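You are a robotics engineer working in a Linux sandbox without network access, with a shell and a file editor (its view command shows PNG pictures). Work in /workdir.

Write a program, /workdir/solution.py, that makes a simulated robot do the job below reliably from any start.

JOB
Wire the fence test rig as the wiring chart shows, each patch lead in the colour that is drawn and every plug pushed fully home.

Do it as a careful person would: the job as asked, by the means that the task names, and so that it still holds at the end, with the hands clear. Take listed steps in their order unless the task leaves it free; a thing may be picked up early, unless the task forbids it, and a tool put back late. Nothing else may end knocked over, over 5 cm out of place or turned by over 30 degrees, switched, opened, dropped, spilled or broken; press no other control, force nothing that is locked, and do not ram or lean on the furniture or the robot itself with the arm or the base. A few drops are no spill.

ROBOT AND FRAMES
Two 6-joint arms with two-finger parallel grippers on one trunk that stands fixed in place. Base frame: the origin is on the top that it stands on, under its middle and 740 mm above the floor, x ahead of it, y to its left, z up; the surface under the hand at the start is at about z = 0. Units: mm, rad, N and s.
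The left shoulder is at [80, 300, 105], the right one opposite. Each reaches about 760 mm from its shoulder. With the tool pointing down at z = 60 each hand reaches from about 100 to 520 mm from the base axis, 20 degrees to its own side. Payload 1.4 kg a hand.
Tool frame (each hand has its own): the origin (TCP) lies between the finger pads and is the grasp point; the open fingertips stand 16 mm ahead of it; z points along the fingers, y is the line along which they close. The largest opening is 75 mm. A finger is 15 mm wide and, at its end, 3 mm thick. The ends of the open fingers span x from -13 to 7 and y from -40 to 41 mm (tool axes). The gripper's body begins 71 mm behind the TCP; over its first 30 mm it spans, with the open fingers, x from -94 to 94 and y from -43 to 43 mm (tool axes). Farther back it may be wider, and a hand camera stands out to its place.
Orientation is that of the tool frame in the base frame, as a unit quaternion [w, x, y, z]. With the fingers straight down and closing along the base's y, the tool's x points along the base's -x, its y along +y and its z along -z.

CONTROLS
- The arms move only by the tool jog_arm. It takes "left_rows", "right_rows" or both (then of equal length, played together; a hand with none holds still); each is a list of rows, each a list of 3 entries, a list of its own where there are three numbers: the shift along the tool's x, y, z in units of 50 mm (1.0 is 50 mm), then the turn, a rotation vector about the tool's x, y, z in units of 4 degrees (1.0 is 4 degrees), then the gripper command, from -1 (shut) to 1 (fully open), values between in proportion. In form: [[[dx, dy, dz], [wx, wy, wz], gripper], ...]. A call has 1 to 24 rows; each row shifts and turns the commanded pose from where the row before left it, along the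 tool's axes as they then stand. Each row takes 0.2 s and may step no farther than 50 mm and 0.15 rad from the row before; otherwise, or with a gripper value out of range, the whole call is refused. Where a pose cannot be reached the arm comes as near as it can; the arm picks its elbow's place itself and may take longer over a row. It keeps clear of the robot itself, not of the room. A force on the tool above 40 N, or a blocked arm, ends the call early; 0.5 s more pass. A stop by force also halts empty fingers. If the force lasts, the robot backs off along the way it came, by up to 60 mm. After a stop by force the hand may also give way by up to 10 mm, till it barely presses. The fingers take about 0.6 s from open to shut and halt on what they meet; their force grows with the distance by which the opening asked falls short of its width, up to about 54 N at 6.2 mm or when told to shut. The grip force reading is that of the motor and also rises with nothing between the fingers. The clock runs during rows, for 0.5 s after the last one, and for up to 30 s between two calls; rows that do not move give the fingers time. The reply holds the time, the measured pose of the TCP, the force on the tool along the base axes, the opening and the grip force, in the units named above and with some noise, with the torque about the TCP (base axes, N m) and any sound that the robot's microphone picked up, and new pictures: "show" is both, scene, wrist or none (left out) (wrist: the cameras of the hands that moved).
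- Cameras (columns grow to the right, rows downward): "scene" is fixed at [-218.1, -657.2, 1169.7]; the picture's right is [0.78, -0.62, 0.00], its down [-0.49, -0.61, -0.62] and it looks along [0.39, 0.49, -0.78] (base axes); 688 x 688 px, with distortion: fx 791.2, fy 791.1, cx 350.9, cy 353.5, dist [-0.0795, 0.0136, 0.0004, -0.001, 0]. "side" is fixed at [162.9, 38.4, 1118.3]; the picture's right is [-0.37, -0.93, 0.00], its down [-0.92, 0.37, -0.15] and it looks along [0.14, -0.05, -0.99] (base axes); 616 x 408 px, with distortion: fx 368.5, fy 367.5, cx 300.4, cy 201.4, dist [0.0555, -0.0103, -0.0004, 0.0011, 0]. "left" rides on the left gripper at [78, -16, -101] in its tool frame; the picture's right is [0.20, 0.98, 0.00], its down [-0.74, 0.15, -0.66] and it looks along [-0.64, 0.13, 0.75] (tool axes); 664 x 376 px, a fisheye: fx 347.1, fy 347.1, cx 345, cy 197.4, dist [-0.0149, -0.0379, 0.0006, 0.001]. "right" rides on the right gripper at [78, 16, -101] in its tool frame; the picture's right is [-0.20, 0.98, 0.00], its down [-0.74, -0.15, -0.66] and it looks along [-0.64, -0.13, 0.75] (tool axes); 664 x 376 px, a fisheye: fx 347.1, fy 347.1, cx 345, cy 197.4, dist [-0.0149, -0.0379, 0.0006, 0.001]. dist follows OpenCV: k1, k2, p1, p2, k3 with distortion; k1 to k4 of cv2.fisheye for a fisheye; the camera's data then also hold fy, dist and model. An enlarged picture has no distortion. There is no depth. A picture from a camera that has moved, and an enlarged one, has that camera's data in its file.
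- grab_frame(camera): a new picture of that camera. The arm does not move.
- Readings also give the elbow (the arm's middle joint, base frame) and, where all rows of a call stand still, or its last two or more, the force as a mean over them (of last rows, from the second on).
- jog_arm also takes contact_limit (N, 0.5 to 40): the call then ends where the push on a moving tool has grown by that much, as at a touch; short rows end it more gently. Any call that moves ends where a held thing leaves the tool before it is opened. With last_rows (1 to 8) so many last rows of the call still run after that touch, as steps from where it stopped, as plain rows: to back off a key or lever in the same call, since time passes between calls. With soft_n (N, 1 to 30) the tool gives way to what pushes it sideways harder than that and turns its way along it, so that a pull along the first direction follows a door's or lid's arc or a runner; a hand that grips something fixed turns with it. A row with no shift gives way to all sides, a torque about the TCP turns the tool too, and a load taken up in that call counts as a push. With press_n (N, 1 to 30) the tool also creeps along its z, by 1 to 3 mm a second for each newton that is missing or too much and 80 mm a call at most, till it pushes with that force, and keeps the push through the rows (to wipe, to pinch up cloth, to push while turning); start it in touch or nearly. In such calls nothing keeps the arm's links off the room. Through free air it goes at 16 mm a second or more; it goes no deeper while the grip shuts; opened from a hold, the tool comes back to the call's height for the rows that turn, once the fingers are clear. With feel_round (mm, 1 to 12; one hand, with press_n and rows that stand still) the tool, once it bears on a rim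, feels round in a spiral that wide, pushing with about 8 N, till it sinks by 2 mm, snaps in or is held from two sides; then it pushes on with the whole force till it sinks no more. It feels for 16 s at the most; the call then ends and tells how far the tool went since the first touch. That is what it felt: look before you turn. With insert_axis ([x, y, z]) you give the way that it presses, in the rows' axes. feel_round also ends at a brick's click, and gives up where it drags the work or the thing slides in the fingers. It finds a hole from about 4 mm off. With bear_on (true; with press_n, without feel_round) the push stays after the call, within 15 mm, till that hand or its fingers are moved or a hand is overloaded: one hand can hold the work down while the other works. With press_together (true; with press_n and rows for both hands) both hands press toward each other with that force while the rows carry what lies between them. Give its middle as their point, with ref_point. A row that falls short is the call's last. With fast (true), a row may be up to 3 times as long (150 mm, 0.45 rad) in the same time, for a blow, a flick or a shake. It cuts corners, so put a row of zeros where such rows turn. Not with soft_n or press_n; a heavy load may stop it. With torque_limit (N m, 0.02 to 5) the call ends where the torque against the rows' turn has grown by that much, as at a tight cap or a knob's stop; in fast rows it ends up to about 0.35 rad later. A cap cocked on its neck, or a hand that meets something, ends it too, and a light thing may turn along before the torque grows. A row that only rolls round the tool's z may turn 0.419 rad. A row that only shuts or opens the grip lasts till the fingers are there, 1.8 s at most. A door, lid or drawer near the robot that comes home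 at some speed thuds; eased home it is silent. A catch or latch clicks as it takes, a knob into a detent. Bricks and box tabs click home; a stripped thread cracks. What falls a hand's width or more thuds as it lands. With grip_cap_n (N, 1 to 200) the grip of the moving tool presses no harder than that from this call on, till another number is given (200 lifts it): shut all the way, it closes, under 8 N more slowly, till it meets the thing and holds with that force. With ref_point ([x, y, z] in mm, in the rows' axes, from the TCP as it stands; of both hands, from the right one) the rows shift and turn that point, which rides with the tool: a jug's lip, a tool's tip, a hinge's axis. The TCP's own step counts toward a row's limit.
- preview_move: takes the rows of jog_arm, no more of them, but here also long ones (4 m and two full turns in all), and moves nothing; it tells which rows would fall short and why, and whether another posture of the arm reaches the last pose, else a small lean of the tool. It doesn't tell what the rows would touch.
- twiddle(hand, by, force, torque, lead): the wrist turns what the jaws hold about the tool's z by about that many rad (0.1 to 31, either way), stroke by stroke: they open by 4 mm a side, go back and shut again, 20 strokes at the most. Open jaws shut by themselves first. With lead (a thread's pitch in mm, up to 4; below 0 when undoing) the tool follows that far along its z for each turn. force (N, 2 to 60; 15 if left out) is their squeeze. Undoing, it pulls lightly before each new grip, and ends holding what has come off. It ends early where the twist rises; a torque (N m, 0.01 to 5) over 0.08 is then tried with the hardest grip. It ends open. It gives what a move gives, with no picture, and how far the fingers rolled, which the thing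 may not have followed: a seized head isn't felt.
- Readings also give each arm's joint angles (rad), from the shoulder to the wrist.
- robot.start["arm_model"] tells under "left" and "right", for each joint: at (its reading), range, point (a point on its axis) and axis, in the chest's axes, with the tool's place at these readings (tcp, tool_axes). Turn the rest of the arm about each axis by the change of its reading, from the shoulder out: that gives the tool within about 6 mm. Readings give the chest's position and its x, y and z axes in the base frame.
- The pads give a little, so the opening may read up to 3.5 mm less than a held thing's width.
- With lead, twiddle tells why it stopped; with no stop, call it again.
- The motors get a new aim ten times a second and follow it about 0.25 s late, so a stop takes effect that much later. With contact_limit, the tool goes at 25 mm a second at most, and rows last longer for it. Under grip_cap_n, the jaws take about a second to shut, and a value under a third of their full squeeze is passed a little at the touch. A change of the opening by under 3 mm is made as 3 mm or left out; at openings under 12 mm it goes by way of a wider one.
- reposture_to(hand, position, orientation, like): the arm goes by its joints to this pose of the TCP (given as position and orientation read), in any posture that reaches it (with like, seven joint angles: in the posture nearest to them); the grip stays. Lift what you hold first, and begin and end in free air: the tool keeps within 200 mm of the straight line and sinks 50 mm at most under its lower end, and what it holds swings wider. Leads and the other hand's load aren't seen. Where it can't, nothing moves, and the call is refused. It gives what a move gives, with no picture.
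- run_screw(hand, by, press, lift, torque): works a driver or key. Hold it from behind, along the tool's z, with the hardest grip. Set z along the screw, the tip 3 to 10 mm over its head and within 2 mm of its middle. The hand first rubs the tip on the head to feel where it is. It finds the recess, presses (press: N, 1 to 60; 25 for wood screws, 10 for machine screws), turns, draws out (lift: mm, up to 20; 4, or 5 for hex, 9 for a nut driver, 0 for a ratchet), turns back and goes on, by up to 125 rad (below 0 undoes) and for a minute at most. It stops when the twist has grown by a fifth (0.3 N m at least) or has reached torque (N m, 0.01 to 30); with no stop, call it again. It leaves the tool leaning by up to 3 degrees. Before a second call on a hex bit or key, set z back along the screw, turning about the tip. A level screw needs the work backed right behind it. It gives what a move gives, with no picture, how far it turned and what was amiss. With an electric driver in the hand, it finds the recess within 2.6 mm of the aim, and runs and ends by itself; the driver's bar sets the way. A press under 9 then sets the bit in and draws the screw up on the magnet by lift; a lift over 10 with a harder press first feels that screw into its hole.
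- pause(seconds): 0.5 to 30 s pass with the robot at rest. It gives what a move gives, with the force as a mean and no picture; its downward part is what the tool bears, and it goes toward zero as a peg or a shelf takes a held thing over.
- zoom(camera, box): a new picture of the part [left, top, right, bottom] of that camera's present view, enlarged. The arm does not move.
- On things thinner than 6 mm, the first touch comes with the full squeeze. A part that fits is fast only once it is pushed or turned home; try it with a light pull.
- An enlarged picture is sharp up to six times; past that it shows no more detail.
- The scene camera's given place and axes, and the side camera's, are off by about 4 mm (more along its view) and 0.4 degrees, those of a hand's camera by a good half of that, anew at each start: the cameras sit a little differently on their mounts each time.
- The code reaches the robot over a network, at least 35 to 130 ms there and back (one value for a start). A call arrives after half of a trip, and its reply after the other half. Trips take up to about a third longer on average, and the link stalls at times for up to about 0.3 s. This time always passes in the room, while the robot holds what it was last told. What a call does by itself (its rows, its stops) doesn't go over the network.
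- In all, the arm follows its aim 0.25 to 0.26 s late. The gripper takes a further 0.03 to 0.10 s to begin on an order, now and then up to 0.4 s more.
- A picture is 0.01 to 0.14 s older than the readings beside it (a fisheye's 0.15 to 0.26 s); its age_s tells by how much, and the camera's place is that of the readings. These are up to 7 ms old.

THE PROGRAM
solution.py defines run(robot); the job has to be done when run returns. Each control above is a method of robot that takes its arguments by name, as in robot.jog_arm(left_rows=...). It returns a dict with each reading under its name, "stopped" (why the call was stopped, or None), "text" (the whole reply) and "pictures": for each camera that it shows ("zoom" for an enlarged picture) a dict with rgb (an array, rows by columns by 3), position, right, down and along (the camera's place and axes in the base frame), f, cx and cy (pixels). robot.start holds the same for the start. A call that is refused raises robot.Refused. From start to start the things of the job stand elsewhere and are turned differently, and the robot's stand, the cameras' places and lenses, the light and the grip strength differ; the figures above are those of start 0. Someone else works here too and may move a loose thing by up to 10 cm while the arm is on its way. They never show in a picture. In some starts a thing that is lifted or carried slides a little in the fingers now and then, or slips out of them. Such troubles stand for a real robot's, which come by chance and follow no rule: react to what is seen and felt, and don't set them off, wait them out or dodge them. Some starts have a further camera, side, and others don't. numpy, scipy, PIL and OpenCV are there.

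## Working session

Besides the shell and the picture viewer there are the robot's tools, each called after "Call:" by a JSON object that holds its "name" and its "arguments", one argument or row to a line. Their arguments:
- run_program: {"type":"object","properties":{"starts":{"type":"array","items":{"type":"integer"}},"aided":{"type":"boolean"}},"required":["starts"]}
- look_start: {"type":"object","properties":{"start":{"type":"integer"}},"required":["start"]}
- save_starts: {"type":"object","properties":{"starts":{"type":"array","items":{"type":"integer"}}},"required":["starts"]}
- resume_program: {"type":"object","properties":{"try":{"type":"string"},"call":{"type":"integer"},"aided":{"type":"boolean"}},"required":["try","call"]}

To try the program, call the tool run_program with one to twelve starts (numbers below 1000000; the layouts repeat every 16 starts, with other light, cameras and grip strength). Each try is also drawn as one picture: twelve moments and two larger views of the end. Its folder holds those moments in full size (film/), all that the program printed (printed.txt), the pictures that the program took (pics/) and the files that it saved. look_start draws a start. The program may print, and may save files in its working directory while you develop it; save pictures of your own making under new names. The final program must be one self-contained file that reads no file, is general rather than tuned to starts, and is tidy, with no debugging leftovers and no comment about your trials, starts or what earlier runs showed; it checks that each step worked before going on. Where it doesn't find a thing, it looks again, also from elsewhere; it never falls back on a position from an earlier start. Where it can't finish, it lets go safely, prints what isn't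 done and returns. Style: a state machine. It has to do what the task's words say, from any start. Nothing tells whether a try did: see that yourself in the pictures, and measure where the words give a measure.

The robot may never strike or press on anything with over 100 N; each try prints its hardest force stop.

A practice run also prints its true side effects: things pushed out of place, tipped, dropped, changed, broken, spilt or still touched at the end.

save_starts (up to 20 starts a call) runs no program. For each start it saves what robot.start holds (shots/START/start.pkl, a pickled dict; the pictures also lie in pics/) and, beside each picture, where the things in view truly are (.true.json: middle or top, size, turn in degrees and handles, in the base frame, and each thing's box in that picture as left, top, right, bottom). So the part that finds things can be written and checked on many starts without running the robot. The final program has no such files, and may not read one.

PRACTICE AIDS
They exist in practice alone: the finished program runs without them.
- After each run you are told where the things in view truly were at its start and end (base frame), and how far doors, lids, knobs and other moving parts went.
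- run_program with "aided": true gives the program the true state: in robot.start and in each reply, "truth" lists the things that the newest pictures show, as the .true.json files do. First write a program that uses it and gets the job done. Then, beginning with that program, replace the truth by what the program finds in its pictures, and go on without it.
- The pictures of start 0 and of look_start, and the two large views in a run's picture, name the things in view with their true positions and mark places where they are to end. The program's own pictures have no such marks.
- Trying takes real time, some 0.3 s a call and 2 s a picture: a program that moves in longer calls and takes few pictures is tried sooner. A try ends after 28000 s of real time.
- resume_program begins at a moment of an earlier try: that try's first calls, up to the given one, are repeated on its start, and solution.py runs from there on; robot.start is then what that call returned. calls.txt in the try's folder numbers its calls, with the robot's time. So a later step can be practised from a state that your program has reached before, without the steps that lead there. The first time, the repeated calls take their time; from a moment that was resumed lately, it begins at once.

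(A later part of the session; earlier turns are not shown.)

```bash
cd /workdir; wc -l src/*.py dev/*; cat src/m1_geom.py src/m2_rig.py
```

```text
      210 src/m1_geom.py
      339 src/m2_rig.py
      232 src/m3_bench.py
      107 src/m4_fit.py
      226 src/m5_arms.py
      247 src/m6_plan.py
      346 src/m7_job.py
       19 dev/b1.py
      114 dev/base.py
       29 dev/c1.py
       22 dev/c2.py
       22 dev/c3.py
       20 dev/c4.py
       12 dev/c5.py
        1 dev/cal0.pkl
     1337 dev/caldata.pkl
       52 dev/d1.py
       97 dev/dbg.py
       25 dev/e1.py
       22 dev/e10.py
       30 dev/e11.py
       46 dev/e12.py
       17 dev/e13.py
       32 dev/e2.py
       36 dev/e3.py
       17 dev/e4.py
       19 dev/e5.py
       15 dev/e6.py
       16 dev/e7.py
       18 dev/e8.py
       21 dev/e9.py
       10 dev/ed.py
        4 dev/f1.py
       19 dev/f2.py
       10 dev/f3.py
       16 dev/f4.py
       35 dev/f5.py
       34 dev/fitj.py
       31 dev/fitj2.py
       13 dev/fr.py
       12 dev/fr2.py
        9 dev/g1.py
       14 dev/g2.py
       11 dev/g3.py
        9 dev/g4.py
       20 dev/g5.py
       33 dev/k1.py
        3 dev/mk.sh
        1 dev/model0.py
        3 dev/n.sh
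       19 dev/rect.py
       22 dev/rp.py
        3 dev/s1.py
        7 dev/s2.py
       23 dev/s3.py
    19638 dev/sfm.pkl
       51 dev/sfm.py
    19391 dev/sfm2.pkl
       68 dev/sfm2.py
       12 dev/sheet.py
       54 dev/t.py
        9 dev/tops.py
       23 dev/u.py
       24 dev/x1.py
    43377 total
"""Wires the fence test rig with the two arms, guided by the hand cameras.

The arms calibrate themselves on the rig's sockets. Then, lead by lead: map the bench, trace the
cables to pair the plugs, pick up a plug, measure how it sits in the fingers, find the socket's
hole with a light touch, push until it snaps home and check it. Units: mm, rad, N.
"""
import dataclasses
import enum
import itertools
import math

import cv2
import numpy as np
from scipy.spatial import cKDTree
from scipy.spatial.transform import Rotation

HANDS = ('left', 'right')
UP = np.array([0., 0., 1.])


# ---------------------------------------------------------------- geometry

def unit(v):
    v = np.asarray(v, float)
    return v / (np.linalg.norm(v, axis=-1, keepdims=True) + 1e-12)


def wrap(angle):
    return (angle + math.pi) % (2 * math.pi) - math.pi


def skew(a):
    return np.array([[0., -a[2], a[1]], [a[2], 0., -a[0]], [-a[1], a[0], 0.]])


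def turn(vector):
    """Rotation matrix of a rotation vector."""
    angle = math.sqrt(vector[0] ** 2 + vector[1] ** 2 + vector[2] ** 2)
    if angle < 1e-12:
        return np.eye(3)
    k = skew(vector) / angle
    return np.eye(3) + math.sin(angle) * k + (1 - math.cos(angle)) * k @ k


def turn_vector(matrix):
    return Rotation.from_matrix(matrix).as_rotvec()


def level(heading):
    """Level unit vector with that heading."""
    return np.array([math.cos(heading), math.sin(heading), 0.])


def tool_axes(heading, tilt):
    """Tool orientation with the fingers tilted from straight down toward that heading."""
    return turn(UP * heading) @ turn([0., -tilt, 0.]) @ np.diag([-1., 1., -1.])


def sample(image, pixels, border=0.):
    """Bilinear look-up at pixels of shape (..., 2)."""
    flat = np.nan_to_num(pixels.reshape(-1, 2), nan=-1e4).astype(np.float32)
    count = len(flat)
    padded = np.zeros((-(-count // 512) * 512, 2), np.float32)
    padded[:count] = np.clip(flat, -1e4, 1e4)
    out = cv2.remap(image, padded.reshape(-1, 512, 2), None, cv2.INTER_LINEAR,
                    borderMode=cv2.BORDER_CONSTANT, borderValue=(border,) * 4)
    return out.reshape((-1,) + image.shape[2:])[:count].reshape(pixels.shape[:-1] + image.shape[2:])


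def blur(image, sigma):
    return cv2.GaussianBlur(image, (0, 0), sigma)


class Chain:
    """Kinematics of one arm, over its six moving joints."""
    MOVING = [0, 1, 3, 4, 5, 6]

    def __init__(self, start, hand):
        model, chest = start['arm_model'][hand], np.array(start['chest position'], float)
        self.home = np.array(model['at'], float)[self.MOVING]
        self.limits = np.array(model['range'], float)[self.MOVING]
        self.points = np.array(model['point'], float)[self.MOVING] + chest
        self.axes = unit(np.array(model['axis'], float)[self.MOVING])
        self.tcp = np.array(model['tcp'], float) + chest
        self.tool = Rotation.from_matrix(np.array(model['tool_axes'], float).T).as_matrix()

    def links(self, q):
        """TCP, tool axes, and each joint's axis and a point on it."""
        rot, shift, axes, points = np.eye(3), np.zeros(3), [], []
        for axis, point, angle in zip(self.axes, self.points, q - self.home):
            axes.append(rot @ axis)
            points.append(rot @ point + shift)
            step = turn(axis * angle)
            shift = shift + rot @ (point - step @ point)
            rot = rot @ step
        return rot @ self.tcp + shift, rot @ self.tool, np.array(axes), np.array(points)

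    def pose(self, q):
        return self.links(q)[:2]

    def jacobian(self, q, offset=(0., 0., 0.)):
        """Shift (rows 0-2) and turn (rows 3-5) per joint, of a point given in the tool frame."""
        tcp, rot, axes, points = self.links(q)
        return np.vstack([np.cross(axes, tcp + rot @ offset - points).T, axes.T])

    def solve(self, position, rot, guess):
        """Joint angles for a pose, and their least distance to a limit (negative: out of reach)."""
        q, weight = np.array(guess, float), np.array([1., 1., 1., 200., 200., 200.])
        for _ in range(30):
            tcp, now, axes, points = self.links(q)
            error = np.r_[position - tcp, turn_vector(rot @ now.T)] * weight
            if np.linalg.norm(error) < 0.02:
                break
            jac = np.vstack([np.cross(axes, tcp - points).T, axes.T]) * weight[:, None]
            step = np.linalg.solve(jac.T @ jac + 25 * np.eye(6), jac.T @ error)
            q += step * min(1., 0.5 / np.abs(step).max())
        return q, self.margin(q) if np.linalg.norm(error) < 0.5 else -1.

    def margin(self, q):
        return min((q - self.limits[:, 0]).min(), (self.limits[:, 1] - q).min())


class View:
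    """A hand camera's picture. `origin` and `axes` (columns: right, down, along) are its true pose."""

    def __init__(self, picture, hand, postures, opening):
        self.rgb = np.asarray(picture['rgb'], np.float32)
        self.hand, self.postures, self.joints, self.opening = hand, postures, postures[hand], opening
        self.focal = np.array([picture['f'], picture.get('fy', picture['f'])], float)
        self.centre = np.array([picture['cx'], picture['cy']], float) - 0.5
        self.fisheye = np.array(picture['dist'], float) if picture.get('model') == 'fisheye' else None
        self.origin = self.axes = self.tcp = self.tool = None

    def _bend(self, angle):
        k, t = self.fisheye, angle * angle
        return angle * (1 + t * (k[0] + t * (k[1] + t * (k[2] + t * k[3]))))

    def pixels(self, points):
        """Pixels of base-frame points; NaN behind the camera or past the lens's edge."""
        local = (np.asarray(points, float) - self.origin) @ self.axes
        radius = np.hypot(local[..., 0], local[..., 1]) + 1e-9
        angle = np.arctan2(radius, local[..., 2])
        reach = np.tan(np.minimum(angle, 1.4)) if self.fisheye is None else self._bend(angle)
        reach = np.where(angle < 1.02, reach, np.nan)
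        return local[..., :2] * (reach / radius)[..., None] * self.focal + self.centre

    def local_rays(self, pixels):
        """Unit rays in the camera's own axes."""
        plane = (np.asarray(pixels, float) - self.centre) / self.focal
        radius = np.linalg.norm(plane, axis=-1) + 1e-9
        angle = np.arctan(radius)
        if self.fisheye is not None:
            for _ in range(8):
                angle = angle + radius - self._bend(angle)
        return np.concatenate([plane * (np.sin(angle) / radius)[..., None], np.cos(angle)[..., None]], -1)

    def at_height(self, pixels, height):
        """Where the pixels' rays meet a level plane."""
        rays = self.local_rays(pixels) @ self.axes.T
        return self.origin + rays * ((height - self.origin[2]) / np.minimum(rays[..., 2], -0.02))[..., None]

    def shows(self, points, margin=0.):
        pixels, size = np.nan_to_num(self.pixels(points), nan=-1e4), np.array(self.rgb.shape[1::-1])
        return ((pixels >= margin) & (pixels <= size - 1 - margin)).all(-1)

    def hidden_by_hand(self, margin=0.004):
        """Mask of the picture's part that the camera's own gripper covers (margin in rad)."""
        mask = np.zeros(self.rgb.shape[:2], np.uint8)
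        half = self.opening / 2
        parts = [np.vstack([box_corners((x0, x1), (side * half, side * (half + thick)), (z,))
                            for z, x0, x1, thick in FINGER[k:k + 2]]) for side in (-1, 1) for k in range(3)]
        parts.append(box_corners((-94., 22.), (-max(half + 22, 34), max(half + 22, 34)), (-101., -69.)))
        for part in parts:
            local = (self.tcp + part @ self.tool.T - self.origin) @ self.axes
            flat = local[:, :2] / np.maximum(local[:, 2:], 5.)
            hull = cv2.convexHull(flat.astype(np.float32))[:, 0]
            steps = np.linspace(0, 1, 24, endpoint=False)[None, :, None]
            line = (hull[:, None] * (1 - steps) + np.roll(hull, -1, 0)[:, None] * steps).reshape(-1, 2)
            if self.fisheye is not None:
                radius = np.linalg.norm(line, axis=1, keepdims=True) + 1e-9
                line = line / radius * self._bend(np.minimum(np.arctan(radius), 1.3))
            cv2.fillPoly(mask, [np.round(line * self.focal + self.centre).astype(np.int32)], 1)
        grow = 2 * round(margin * self.focal[0]) + 1
        return cv2.dilate(mask, cv2.getStructuringElement(cv2.MORPH_ELLIPSE, (grow, grow))) > 0


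# ---------------------------------------------------------------- the hand's shape (tool frame)

FINGERTIP = np.array([6.5, 0., 15.3])  # the lowest point of the shut fingers, as their camera sees it
FINGER = np.array([  # sections of one finger: z, x from, x to, thickness
    [15., -13., 7., 2.5], [0., -22., 9., 4.], [-56., -64., 19., 21.], [-71., -94., 21., 21.]])


def box_corners(*sides):
    return np.array(list(itertools.product(*sides)), float)


def hand_cloud(opening):
    """Points all over the hand: its fingers (first), the gripper's body, its motor and the camera."""
    def block(*spans):
        return box_corners(*[np.linspace(low, high, math.ceil((high - low) / 16) + 1) for low, high in spans])

    half, fingers = opening / 2, []
    for z in np.linspace(15., -71., 12):
        front, back, thick = [np.interp(-z, -FINGER[:, 0], FINGER[:, k]) for k in (1, 2, 3)]
        fingers.append(box_corners(np.linspace(front, back, 4), (-half - thick, half + thick), (z,)))
    wide = max(44., half + 22.)
    return np.vstack(fingers + [block((-94., 22.), (-wide, wide), (-101., -71.)),
                                block((-72., -8.), (-32., 32.), (-190., -101.)),
                                block((74., 101.), (-31., 31.), (-123., -96.))])


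# ---------------------------------------------------------------- the rig

SOCKET_HEIGHT, DISC_RADIUS = 35., 8.9
SOCKETS = {  # name: (distance along the row from its left end, colour of the disc)
    'SOLAR +': (0., 'red'), 'SOLAR -': (34., 'black'),
    'BATTERY +': (110., 'red'), 'BATTERY -': (144., 'black'),
    'PV +': (222., 'red'), 'PV -': (256., 'black'), 'BAT +': (290., 'red'), 'BAT -': (324., 'black'),
    'OUT +': (358., 'red'), 'OUT -': (392., 'black'),
    'ENERGISER -': (471., 'black'), 'ENERGISER +': (505., 'red'),
    'ENERGISER EARTH': (539., 'green'), 'ENERGISER FENCE': (573., 'yellow'),
    'METER FENCE': (650., 'yellow'), 'METER EARTH': (684., 'green')}
CHART = [  # the wiring chart: left socket, right socket, colour of the lead
    ('SOLAR +', 'PV +', 'red'), ('SOLAR -', 'PV -', 'black'),
    ('BATTERY +', 'BAT +', 'red'), ('BATTERY -', 'BAT -', 'black'),
    ('OUT +', 'ENERGISER +', 'red'), ('OUT -', 'ENERGISER -', 'black'),
    ('ENERGISER EARTH', 'METER EARTH', 'green'), ('ENERGISER FENCE', 'METER FENCE', 'yellow')]
BOXES = np.array([  # rig frame (x into the fronts, y to the left, z up): low corner, high corner
    [[0, -59, 0], [75, 25, 74]], [[0, -171, 0], [75, -83, 98]], [[0, -419, 0], [75, -195, 84]],
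    [[0, -601, 0], [75, -443, 110]], [[0, -709, 0], [75, -625, 94]],
    [[40, -72, 60], [75, 38, 215]],  # the solar panel
    [[95, -720, 0], [200, 40, 500]]], float)  # the chart's board


class Rig:
    """Pose of the row of boxes: the origin lies on the bench under its leftmost socket."""

    def __init__(self, x, y, heading):
        self.origin, self.heading = np.array([x, y, 0.]), heading
        self.axes = turn(UP * heading)

    def to_base(self, points):
        return np.asarray(points, float) @ self.axes.T + self.origin

    def to_rig(self, points):
        return (np.asarray(points, float) - self.origin) @ self.axes

    def socket(self, name):
        return self.to_base([0., -SOCKETS[name][0], SOCKET_HEIGHT])

    def along(self, point):
        """How far to the right of the leftmost socket a point lies."""
        return -self.to_rig(point)[..., 1]


def obstacles(filled):
    """The boxes and the plugs in those sockets, as low and high corners in the rig's frame."""
    plugs = [[[-38., -SOCKETS[name][0] - 7.5, SOCKET_HEIGHT - 7.5], [0., -SOCKETS[name][0] + 7.5, SOCKET_HEIGHT + 7.5]]
             for name in filled]
    return np.concatenate([BOXES, np.reshape(plugs, (-1, 2, 3))])


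def colour_maps(rgb):
    """How red, green and yellow each pixel is: above 1 for the full colour, about 0 for grey."""
    r, g, b = np.moveaxis(rgb, -1, 0)
    total = r + g + b + 30.
    return {'red': (r - np.maximum(g, b) - 2 * np.maximum(g - b, 0)) / total / 0.2,
            'green': (g - np.maximum(r, b)) / total / 0.09,
            'yellow': (np.minimum(r, g) - b) / total / 0.2}


def controller_discs(origin, rays):
    """Where the controller's three evenly spaced red discs must lie to be seen along these rays."""
    points = rays * np.abs(np.linalg.svd((rays * [[1], [-2], [1]]).T)[2][-1])[:, None]
    return origin + points * (SOCKETS['OUT +'][0] - SOCKETS['PV +'][0]) / np.linalg.norm(points[2] - points[0])


def find_controller(view):
    """The controller's three red discs, known by their blue surround and level row: [(name, pixel)]."""
    red, discs = colour_maps(view.rgb)['red'], []
    blue = (view.rgb[..., 2] - view.rgb[..., 0]) / (view.rgb.sum(-1) + 30.) > 0.12
    _, _, stats, middles = cv2.connectedComponentsWithStats((red > 0.35).astype(np.uint8))
    around = np.array([[math.cos(a), math.sin(a)] for a in np.linspace(0, 2 * math.pi, 16, endpoint=False)])
    for (_, _, width, height, area), middle in zip(stats[1:], middles[1:]):
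        if (area > max(15, 0.45 * width * height) and max(width, height) < 2.5 * min(width, height)
                and sample(blue.astype(np.float32), middle + around * [width, height] * 0.8).mean() > 0.7):
            discs.append(middle)
    for pixels in itertools.combinations(sorted(discs, key=lambda pixel: -pixel[0]), 3):
        a, b, c = controller_discs(view.origin, view.local_rays(pixels) @ view.axes.T)
        if np.linalg.norm((a + c) / 2 - b) < 3 and abs(b[2] - SOCKET_HEIGHT) < 110 and unit(a - c)[1] > 0.85:
            return list(zip(('PV +', 'BAT +', 'OUT +'), pixels))
    return []


def face_pixels(view, rig, flat):
    """Pixels of points (y, z of the rig) on the boxes' fronts."""
    return view.pixels(rig.to_base(np.concatenate([np.zeros(flat.shape[:-1] + (1,)), flat], -1)))


def locate_disc(view, rig, name, reach):
    """Pixel of an empty socket's middle, within reach of where it is expected, by its symmetry; or None."""
    middle, step = np.array([-SOCKETS[name][0], SOCKET_HEIGHT]), 0.25
    line = np.arange(-reach - 14, reach + 14.01, step)
    patch = blur(sample(view.rgb, face_pixels(view, rig, middle + np.stack(np.meshgrid(line, line), -1))), 1.5)
    angles = np.linspace(0, 2 * math.pi, 24, endpoint=False)
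    polar = np.arange(0.8, 11.7, 0.7)[:, None, None] * np.stack([np.cos(angles), np.sin(angles)], 1)

    def rings(shifts):
        return sample(patch, (shifts[..., None, None, :] + polar - line[0]) / step)

    def roundness(values):
        values = values - values.mean((-3, -2), keepdims=True)
        return (values.mean(-2) ** 2).mean((-2, -1)) / ((values ** 2).mean((-3, -2, -1)) + 2.)

    grid = np.arange(-reach, reach + 0.01, 1.)
    shifts = np.stack(np.meshgrid(grid, grid), -1).reshape(-1, 2)
    shift = shifts[roundness(rings(shifts)).argmax()]
    for _ in range(4):
        values = rings(shift + np.array([[0, 0], [step, 0], [-step, 0], [0, step], [0, -step]]))
        odd = values - np.roll(values, 12, 2)
        odd = (odd - odd.mean(1, keepdims=True)).reshape(5, -1)
        slope = np.stack([odd[1] - odd[2], odd[3] - odd[4]], 1) / (2 * step)
        shift = shift - np.clip(np.linalg.solve(slope.T @ slope + np.eye(2), slope.T @ odd[0]), -0.7, 0.7)
    values = rings(shift)
    tints = {colour: tint.mean() for colour, tint in colour_maps(values[5:9]).items()}
    seen = max(tints, key=tints.get) if max(tints.values()) > 0.3 else 'black'
    if roundness(values) < 0.72 or seen != SOCKETS[name][1]:
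        return None
    return face_pixels(view, rig, middle + shift)


def measure_sockets(view, rig, reach, filled=()):
    """The empty sockets that show whole and large enough: [(name, pixel)]."""
    found, hidden = [], view.hidden_by_hand().astype(np.float32)
    for name in SOCKETS:
        ray = rig.socket(name) - view.origin
        grain = np.linalg.norm(ray) / view.focal[0] / max(unit(ray) @ rig.axes[:, 0], 0.01)
        outline = view.pixels(rig.socket(name) + box_corners((0,), (-9, 0, 9), (-9, 0, 9)) @ rig.axes.T)
        if name not in filled and grain < 2.2 and sample(hidden, outline, 1.).max() == 0:
            found.append((name, locate_disc(view, rig, name, reach)))
    return [(name, pixel) for name, pixel in found if pixel is not None]


def rim_points(view, rig, name, shift, reach, hidden):
    """Edge points between a socket's disc and its white outline, on spokes from the presumed middle.

    Returns each spoke's direction (y, z of the rig) and how far outside the nominal radius the edge lies.
    """
    angles = np.linspace(0, 2 * math.pi, 60, endpoint=False)
    spokes = np.stack([np.cos(angles), np.sin(angles)], 1)
    middle = np.array([-SOCKETS[name][0], SOCKET_HEIGHT]) + shift
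    grain = np.linalg.norm(rig.socket(name) - view.origin) / view.focal[0]
    step = max(0.06, grain / 3)
    radii = np.arange(-reach - 3 * step, reach + 3.01 * step, step)
    flat = middle + spokes[:, None] * (DISC_RADIUS + radii)[None, :, None]
    pixels = view.pixels(rig.to_base(np.concatenate([np.zeros(flat.shape[:2] + (1,)), flat], -1)))
    white = sample(view.rgb.min(-1), pixels)
    free = sample(hidden.astype(np.float32), pixels, 1.).max(1) == 0
    slope = cv2.GaussianBlur(np.gradient(white, axis=1), (5, 1), 1.)
    best = slope[:, 2:-2].argmax(1) + 2
    rows = np.arange(len(best))
    before, peak, after = slope[rows, best - 1], slope[rows, best], slope[rows, best + 1]
    offset = radii[best] + step * 0.5 * (before - after) / np.minimum(before - 2 * peak + after, -1e-6)
    good = free & (peak >= before) & (peak >= after) & (peak * max(grain, 0.2) / step > 4.)
    return spokes[good], offset[good]


def fit_rim(spokes, offsets, tolerance, free_radius):
    """Robust shift of a circle (and change of its radius) from edge offsets; also the inlier mask."""
    design = np.c_[spokes, np.ones(len(spokes))]
    damping = np.diag([1e-3, 1e-3, 1e-3 if free_radius else 30.])
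    picks = np.random.default_rng(0).integers(len(spokes), size=(80, 3))
    trials = np.linalg.solve(design[picks].transpose(0, 2, 1) @ design[picks] + damping,
                             design[picks].transpose(0, 2, 1) @ offsets[picks][..., None])[..., 0]
    solution = trials[(np.abs(trials @ design.T - offsets) < tolerance).sum(1).argmax()]
    for _ in range(3):
        inliers = np.abs(design @ solution - offsets) < tolerance
        solution = np.linalg.solve(design[inliers].T @ design[inliers] + damping, design[inliers].T @ offsets[inliers])
    return solution, inliers


def find_fingertip(views, side):
    """An open finger's outer corner, dark in all these views: its tool-frame place and camera ray; or None."""
    step, corner = 0.2, FINGERTIP + [0., side * (views[0].opening / 2 + 1.9), 0.]
    out, ahead = np.meshgrid(np.arange(-16, 16, step), np.arange(-26, 12, step))
    plane = corner + np.stack([0 * out, side * out, ahead], -1)
    patches = [np.log(sample(view.rgb.max(-1), view.pixels(view.tcp + plane @ view.tool.T)) + 20.) for view in views]
    patch = blur(np.percentile(patches, 65, axis=0).astype(np.float32), 1.2)
    outline = np.array([(0.19 * back, -back, 1., 0.19) for back in np.linspace(1., 13., 16)]
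                       + [(across, -0.2, 0., 1.) for across in np.linspace(-1.7, -0.6, 8)])
    shifts = box_corners(np.arange(-9, 9, step), np.arange(-10, 10, step))[:, None]
    outside, inside = [sample(patch, (shifts + outline[:, :2] + way * outline[:, 2:] + [16, 26]) / step)
                       for way in (0.4, -0.4)]
    contrast = np.tanh((outside - inside) / 0.6).mean(1)
    if contrast.max() < 0.15:
        return None
    view, shift = views[0], shifts[contrast.argmax(), 0]
    return corner, unit(view.tcp + view.tool @ (corner + [0., side * shift[0], shift[1]]) - view.origin) @ view.axes


class Calibration:
    """Estimates the errors of the arms' kinematics, the cameras' mounts and the rig's pose.

    Per arm: 6 joint zeros, 3 sags, the camera's shift and turn in the tool frame, the hand's length.
    Last come the rig's x, y and heading.
    """
    ARM = 16
    SPREAD = np.array(([0.035] * 6 + [0.004] * 3 + [2.2] * 3 + [0.003] * 3 + [4.]) * 2 + [100., 100., 0.03])
    PLAY = np.array([0.0022, 0.0014, 0.001, 0.0024, 0.0018, 0.0024])  # of each joint, from view to view

    def __init__(self, start):
        self.chains = {hand: Chain(start, hand) for hand in HANDS}
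        self.mounts = {}
        for hand in HANDS:
            picture, rot = start['pictures'][hand], orientation(start, hand)
            axes = np.array([picture['right'], picture['down'], picture['along']], float).T
            self.mounts[hand] = (rot.T @ (np.array(picture['position']) - start[hand + '_position']),
                                 Rotation.from_matrix(rot.T @ axes).as_matrix())
        self.values, self.prior = np.zeros_like(self.SPREAD), np.zeros_like(self.SPREAD)
        self.sightings, self.fingertips, self.rig = {}, [], None

    def _part(self, hand):
        return slice(self.ARM * HANDS.index(hand), self.ARM * (HANDS.index(hand) + 1))

    def _levers(self, hand, q):
        """Gravity's lever about the three pitch joints, of order 1."""
        tcp, _, axes, points = self.chains[hand].links(q)
        weights = np.array([0.3 * points[2] + 0.5 * points[3] + 0.2 * tcp, 0.7 * points[3] + 0.3 * tcp,
                            0.5 * points[5] + 0.5 * tcp]) - points[1:4]
        return (weights[:, 0] * axes[1:4, 1] - weights[:, 1] * axes[1:4, 0]) / [250., 250., 100.]

    def error(self, hand, q):
        """True minus read joint angles."""
        values = self.values[self._part(hand)]
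        return values[:6] + np.r_[0., values[6:9] * self._levers(hand, q), 0., 0.]

    def links(self, hand, q):
        """True TCP, tool axes, joint axes and points on them, at these readings."""
        tcp, tool, axes, points = self.chains[hand].links(q + self.error(hand, q))
        return tcp + tool[:, 2] * self.values[self._part(hand)][15], tool, axes, points

    def tool_pose(self, hand, q):
        return self.links(hand, q)[:2]

    def joints_for(self, hand, position, rot, guess):
        """Readings at which the tool truly has that pose, and their margin to the joints' limits."""
        true, margin = self.chains[hand].solve(position - rot[:, 2] * self.values[self._part(hand)][15], rot, guess)
        read = true - self.error(hand, true)
        return read, min(margin, self.chains[hand].margin(read))

    def mount(self, hand):
        values, (origin, axes) = self.values[self._part(hand)], self.mounts[hand]
        return origin + values[9:12], turn(values[12:15]) @ axes

    def place(self, view, play=0.):
        """Gives a view its true pose."""
        origin, axes = self.mount(view.hand)
        view.tcp, view.tool = self.tool_pose(view.hand, view.joints + play)
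        view.origin, view.axes = view.tcp + view.tool @ origin, view.tool @ axes
        return view

    @staticmethod
    def _sighting(view, sockets):
        return [name for name, _ in sockets], view.local_rays([pixel for _, pixel in sockets])

    def note(self, view, sockets):
        if sockets:
            self.sightings[view] = self._sighting(view, sockets)

    def guess_rig(self):
        """First pose of the rig, from the sightings of the controller."""
        middle = np.mean([controller_discs(view.origin, rays @ view.axes.T)[1]
                          for view, (_, rays) in self.sightings.items()], 0)
        self.values[-3:] = self.prior[-3:] = [middle[0], middle[1] + SOCKETS['BAT +'][0], 0.]
        self.rig = Rig(*self.values[-3:])

    @staticmethod
    def _ray_terms(origin, axes, points, rays):
        """Angular residuals of measured rays, and their change per shift and turn of the camera."""
        offsets = points - origin
        distance, rays = np.linalg.norm(offsets, axis=1), rays @ axes.T
        first = unit(np.cross(rays, axes[:, 1]))
        across = np.stack([first, np.cross(rays, first)], 1)
        residual = np.einsum('nij,nj->ni', across, unit(offsets)).ravel()
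        slope = np.concatenate([-across / distance[:, None, None], np.cross(across, rays[:, None])], 2)
        return residual, slope.reshape(-1, 6)

    def _view_terms(self, view, names, rays):
        self.place(view)
        points = np.array([self.rig.socket(name) for name in names])
        residual, slope = self._ray_terms(view.origin, view.axes, points, rays)
        _, _, axes, pivots = self.links(view.hand, view.joints)
        joints = slope @ np.vstack([np.cross(axes, view.origin - pivots).T, axes.T])
        shifts, jac = slope[:, :3] @ view.tool, np.zeros((len(residual), len(self.values)))
        jac[:, self._part(view.hand)] = np.c_[joints, joints[:, 1:4] * self._levers(view.hand, view.joints),
                                              shifts, slope[:, 3:] @ view.tool, shifts[:, 2]]
        swing = np.repeat(np.cross(UP, points - self.rig.origin), 2, 0)
        jac[:, -3:] = -np.c_[slope[:, :2], (slope[:, :3] * swing).sum(1)]
        return residual, jac, joints * self.PLAY

    @staticmethod
    def _weight(view, residual, scatter, noise):
        """Weight matrix of a view's residuals: the joints' play is shared, and strays count less."""
        variance, shared = np.full(len(residual), (noise / view.focal[0]) ** 2 + 1e-4 ** 2), scatter @ scatter.T
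        own = (variance * np.linalg.solve(shared * 400 + np.diag(variance), residual)).reshape(-1, 2)
        weight = np.linalg.inv(shared + np.diag(variance + np.repeat((own ** 2).sum(1), 2) / 2))
        return weight / max(1., residual @ weight @ residual / (3. * len(residual)))

    def refine(self, view, sockets):
        """Takes the joints' play out of one view's pose, by the sockets that it shows."""
        if len(sockets) > 1:
            residual, _, scatter = self._view_terms(view, *self._sighting(view, sockets))
            play = self.PLAY * (scatter.T @ self._weight(view, residual, scatter, 0.3) @ residual)
            self.place(view, -play)

    def solve(self, noise=0.15, rounds=6):
        """Robust least squares over all sightings (noise in pixels). Returns their median misfit in rad."""
        for _ in range(rounds):
            normal = np.diag(self.SPREAD ** -2.)
            gradient, misfits = normal @ (self.values - self.prior), []
            for view, (names, rays) in self.sightings.items():
                residual, jac, scatter = self._view_terms(view, names, rays)
                weight = self._weight(view, residual, scatter, noise)
                normal, gradient = normal + jac.T @ weight @ jac, gradient + jac.T @ weight @ residual
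                misfits += list(np.linalg.norm(residual.reshape(-1, 2), axis=1))
            for hand, corner, ray in self.fingertips:
                residual, slope = self._ray_terms(*self.mount(hand), corner[None], ray[None])
                jac = np.zeros((2, len(self.values)))
                jac[:, self._part(hand)][:, 9:15] = slope / 0.001
                normal, gradient = normal + jac.T @ jac, gradient + jac.T @ residual / 0.001
            self.values -= np.linalg.solve(normal, gradient)
            self.rig = Rig(*self.values[-3:])
        for view in self.sightings:
            self.place(view)
        return float(np.median(misfits))


def orientation(reply, hand):
    w, x, y, z = reply[hand + '_orientation']
    return Rotation.from_quat([x, y, z, w]).as_matrix()


def read_joints(reply, hand, chain):
    """The joint readings, refined by the finer reading of the TCP's position."""
    q = np.array(reply[hand + '_joint angles'], float)[Chain.MOVING]
    jac = chain.jacobian(q)[:3]
    gap = np.array(reply[hand + '_position']) - chain.pose(q)[0]
    return q + jac.T @ np.linalg.solve(jac @ jac.T + 1e4 * np.eye(3), gap)
```

```bash
cd /workdir; cat src/m5_arms.py
```

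```text
# ---------------------------------------------------------------- moving the arms

WIDE_OPEN = 75.


class Blocked(Exception):
    """A move was stopped."""


class NoWay(Blocked):
    """There is no clear way for a move."""


class Arm:
    """One arm, steered by its joints so that sag, friction and a wanted push can be allowed for."""
    FRICTION = np.array([4., 11., 7., 10., 8., 6.]) / 1000  # how far each joint trails its aim
    STIFFNESS = np.array([80., 80., 80., 11.5, 11.5, 11.5]) * 1000  # N mm / rad
    SWING = np.array([5., 5., -6., 8., 7., 8.]) / 1000

    def __init__(self, cell, hand):
        self.cell, self.hand, self.chain = cell, hand, cell.calibration.chains[hand]
        self.side = 1 if hand == 'left' else -1
        self.aim, self.friction, self.lean = self.joints, self.FRICTION.copy(), np.zeros(6)
        self.opening, self.held, self.parked = WIDE_OPEN, None, False

    @property
    def joints(self):
        return read_joints(self.cell.reply, self.hand, self.chain)

    @property
    def pose(self):
        return self.cell.calibration.tool_pose(self.hand, self.joints)

    @property
    def width(self):
        return self.cell.reply[self.hand + '_gripper_width']

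    def joints_for(self, position, rot):
        return self.cell.calibration.joints_for(self.hand, position, rot, self.joints)[0]

    def play(self, steps):
        """Plays rows of (shift, turn). Returns whether they ran to their end."""
        grip, self.parked = 2 * self.opening / WIDE_OPEN - 1, False
        rows = [[(shift / 50).tolist(), (np.degrees(spin) / 4).tolist(), grip] for shift, spin in steps]
        for first in range(0, len(rows), 24):
            reply = self.cell.note(self.cell.robot.jog_arm(**{self.hand + '_rows': rows[first:first + 24]}))
            if reply['stopped'] or 'out of reach' in reply['text']:
                self.aim = self.joints
                return False
        return True

    def send(self, commands):
        """Aims the joints at these angles, one set a row."""
        steps = []
        for command in commands:
            (position, rot), (start, now) = self.chain.pose(command), self.chain.pose(self.aim)
            spin = turn_vector(now.T @ rot)
            count = math.ceil(max(np.linalg.norm(position - start) / 49., np.linalg.norm(spin) / 0.147, 0.5))
            steps += [((position - start) / count @ now @ turn(spin * k / count), spin / count) for k in range(count)]
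            self.aim = command
        return self.play(steps)

    def push_offset(self, q, force):
        """What to add to the joints' aim for the held plug's pin to push that hard into the rig."""
        jac = self.chain.jacobian(q, self.held.at(PIN_END))[:3]
        return jac.T @ (self.cell.calibration.rig.axes[:, 0] - 0.08 * UP) * force / self.STIFFNESS

    def glide(self, path, forces=None):
        """Runs through joint positions, one a row, leading each joint by its friction."""
        last, commands = self.joints, []
        for k, q in enumerate(path):
            self.lean, last = np.clip(self.lean + (q - last) / 0.0003, -1, 1), q
            push = 0. if forces is None else self.push_offset(q, forces[k])
            commands.append(q + self.friction * self.lean + push)
        if not self.send(commands):
            raise Blocked('the %s arm was stopped' % self.hand)

    def slide(self, position, rot, rows, rest=1):
        """A short move to a pose of the tool."""
        start, goal = self.joints, self.joints_for(position, rot)
        self.glide([start + (goal - start) * min(1., (k + 1) / rows) for k in range(rows + rest)])

    def settle(self, position, rot):
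        """Comes to a pose from both sides, which tells the sag and the friction there."""
        goal, misses = self.joints_for(position, rot), []
        for swing in (self.SWING, -self.SWING):
            self.glide([goal + swing * share for share in (0.6, 1., 0.6, 0.25, 0., 0.)])
            misses.append(self.joints - goal)
        self.aim = self.aim + (misses[0] + misses[1]) / 2
        self.friction = np.clip(self.friction + 0.7 * (misses[0] - misses[1]) / 2 * np.sign(self.SWING),
                                0.4 * self.FRICTION, 1.8 * self.FRICTION)

    def grip(self, opening):
        """Moves the fingers alone."""
        self.opening = opening
        self.play([(0 * UP, 0 * UP)] * 2)


class Cell:
    """The robot with what is known of its surroundings: clear poses, clear ways and pictures."""
    DETOURS = [(74., 0.), (74., 90.), (110., 120.), (140., 170.), (170., 220.)]  # least height, distance from the rig

    def __init__(self, robot):
        self.robot, self.reply, self.heard = robot, robot.start, ''
        self.calibration, self.filled = Calibration(robot.start), []
        self.arms = {hand: Arm(self, hand) for hand in HANDS}
        self.clouds, self.rests = {}, {}
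        for hand, arm in self.arms.items():
            spot = arm.chain.points[0] * [1, 1, 0] + 215 * level(0.75 * arm.side) + 135 * UP
            self.rests[hand] = arm.chain.solve(spot, tool_axes(0.75 * arm.side, 0.1), arm.chain.home)[0]

    def note(self, reply):
        self.reply, self.heard = reply, self.heard + str(reply.get('heard') or '')
        return reply

    def clearance(self, hand, q, opening, held=None):
        """The hand's least distance from the rig, the robot and (the fingers aside) the bench."""
        if round(opening) not in self.clouds:
            self.clouds[round(opening)] = hand_cloud(round(opening))
        cloud, (tcp, tool) = self.clouds[round(opening)], self.calibration.tool_pose(hand, q)
        if held is not None:
            cloud = np.vstack([cloud, held.at(PIN_END), held.at(BODY_HALF)])
        points, other = tcp + cloud @ tool.T, HANDS[1 - HANDS.index(hand)]
        gaps, own = [points[cloud[:, 2] < -40, 2].min()], arm_capsules(self.calibration, hand, q)
        fixed = POLE + arm_capsules(self.calibration, other, self.rests[other])
        for a, b, radius in fixed + own[:2]:
            if segment_gap(tcp, tcp, a, b) < 230 + radius:
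                gaps.append(segment_gap(points, points, a, b).min() - radius)
        gaps += [segment_gap(a, b, *POLE[1][:2]) - radius - POLE[1][2] for a, b, radius in own[2:4]]
        if self.calibration.rig is not None:
            local, blocks = self.calibration.rig.to_rig(points), obstacles(self.filled)
            blocks = blocks[((blocks[:, 0] < local.max(0) + 60) & (blocks[:, 1] > local.min(0) - 60)).all(1)]
            gaps += [np.linalg.norm(np.maximum(np.maximum(low - local, local - high), 0), axis=1).min()
                     for low, high in blocks]
        return min(gaps)

    def reach(self, hand, position, rot, opening, clear):
        """Joint readings for a pose that is within reach and that clear; or None."""
        chain = self.calibration.chains[hand]
        guess, offset = chain.home.copy(), position - 120 * rot[:, 2] - chain.points[0]
        guess[0] = math.atan2(offset[1], offset[0]) * chain.axes[0, 2]
        q, margin = self.calibration.joints_for(hand, position, rot, guess)
        return q if margin > 0.06 and self.clearance(hand, q, opening) >= clear else None

    def _near(self, hand, position, like):
        """Joints that bring the tool to a position, or near it, turned as it is at `like`."""
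        limits = self.calibration.chains[hand].limits
        q, margin = self.calibration.joints_for(hand, position, self.calibration.tool_pose(hand, like)[1], like)
        return np.clip(like if margin == -1. else q, limits[:, 0] + 0.04, limits[:, 1] - 0.04)

    def _leg(self, hand, start, goal, pace, bow):
        """Joint positions along a line, eased in and out; it bows from straight (0) to round the shoulder (1)."""
        (a, first), (b, second) = self.calibration.tool_pose(hand, start), self.calibration.tool_pose(hand, goal)
        turning = max(np.linalg.norm(turn_vector(first.T @ second)), np.abs(goal - start).max())
        count = math.ceil(1.4 * max(np.linalg.norm(b - a) / pace, turning / 0.14) - 0.05)
        path = []
        for k in range(1, count):
            share = k / count - 0.4 * math.sin(2 * math.pi * k / count) / (2 * math.pi)
            like, straight = start + (goal - start) * share, a + (b - a) * share
            bulge = (self.calibration.tool_pose(hand, like)[0] - straight) * [bow, bow, 0.]
            path.append(self._near(hand, straight + bulge, like))
        return path + [goal] * (count > 0)

    def _way(self, arm, goal, height, distance, bow):
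        """A path that rises to a height and keeps a distance from the rig before it crosses over."""
        rig, vias = self.calibration.rig, []
        for q in (arm.joints, goal):
            raised = np.maximum(self.calibration.tool_pose(arm.hand, q)[0], [-1e4, -1e4, height])
            back = 0 * UP if rig is None else rig.axes[:, 0] * max(0., rig.to_rig(raised)[0] + distance)
            vias.append([q, self._near(arm.hand, raised, q), self._near(arm.hand, raised - back, q)])
        stops, pace = vias[0] + vias[1][::-1], 45. if arm.held is None else 32.
        return [q for a, b in zip(stops, stops[1:]) for q in self._leg(arm.hand, a, b, pace, bow)] + [goal] * 2

    def travel(self, arm, goal, opening=None):
        """Takes an arm to joint readings by a clear way, after the other one has made room."""
        other = self.arms[HANDS[1 - HANDS.index(arm.hand)]]
        if not other.parked:
            self.park(other)
        self._go(arm, goal, arm.opening if opening is None else opening)

    def park(self, arm):
        self._go(arm, self.rests[arm.hand], arm.opening)
        arm.parked = True

    def _go(self, arm, goal, opening):
        span = max(opening, arm.width)

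        def rate(q):
            return self.calibration.tool_pose(arm.hand, q)[0], self.clearance(arm.hand, q, span, arm.held)

        ends, ways = [rate(arm.joints), rate(goal)], []
        for (height, distance), bow in itertools.product(self.DETOURS, (0., 0.8)):
            path = self._way(arm, goal, height, distance, bow)
            checks = [rate(q) for q in path + [(a + b) / 2 for a, b in zip(path, path[1:])]]
            spare = min(clear - min([14.] + [room + 0.2 * np.linalg.norm(place - end) for end, room in ends])
                        for place, clear in checks)
            ways.append((spare - 0.3 * len(ways), min(clear for _, clear in checks), path))
            if spare > -2.:
                break
        _, least, path = max(ways, key=lambda way: way[0])
        if least < min([0.] + [room for _, room in ends]) - 1.:
            raise NoWay('no clear way for the %s arm' % arm.hand)
        arm.opening = opening
        arm.glide(path)
        if np.abs(arm.joints - goal).max() > 0.014:
            arm.aim = arm.aim + arm.joints - goal

    def imagine(self, hand, q, opening):
        """The view that a hand's camera would have at these joint readings; its pixels are not to be used."""
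        return self.calibration.place(View(self.robot.start['pictures'][hand], hand, {**self.rests, hand: q}, opening))

    def look(self, arm, points=None):
        """A picture from the arm's camera, enlarged to these points if any."""
        if points is None:
            picture = self.robot.grab_frame(camera=arm.hand)['pictures'][arm.hand]
        else:
            whole = self.imagine(arm.hand, arm.joints, arm.width)
            size = np.array(whole.rgb.shape[1::-1], float)
            pixels = np.clip(np.where(np.isnan(whole.pixels(points)), size / 2, whole.pixels(points)), 0, size)
            half = np.clip(np.ptp(pixels, axis=0).max() / 2, 56., size[1] / 2)
            middle = np.clip((pixels.min(0) + pixels.max(0)) / 2, half, size - half)
            picture = self.robot.zoom(camera=arm.hand, box=np.r_[middle - half, middle + half].tolist())['pictures']['zoom']
        postures = {hand: each.joints for hand, each in self.arms.items()}
        return self.calibration.place(View(picture, arm.hand, postures, arm.width))
```

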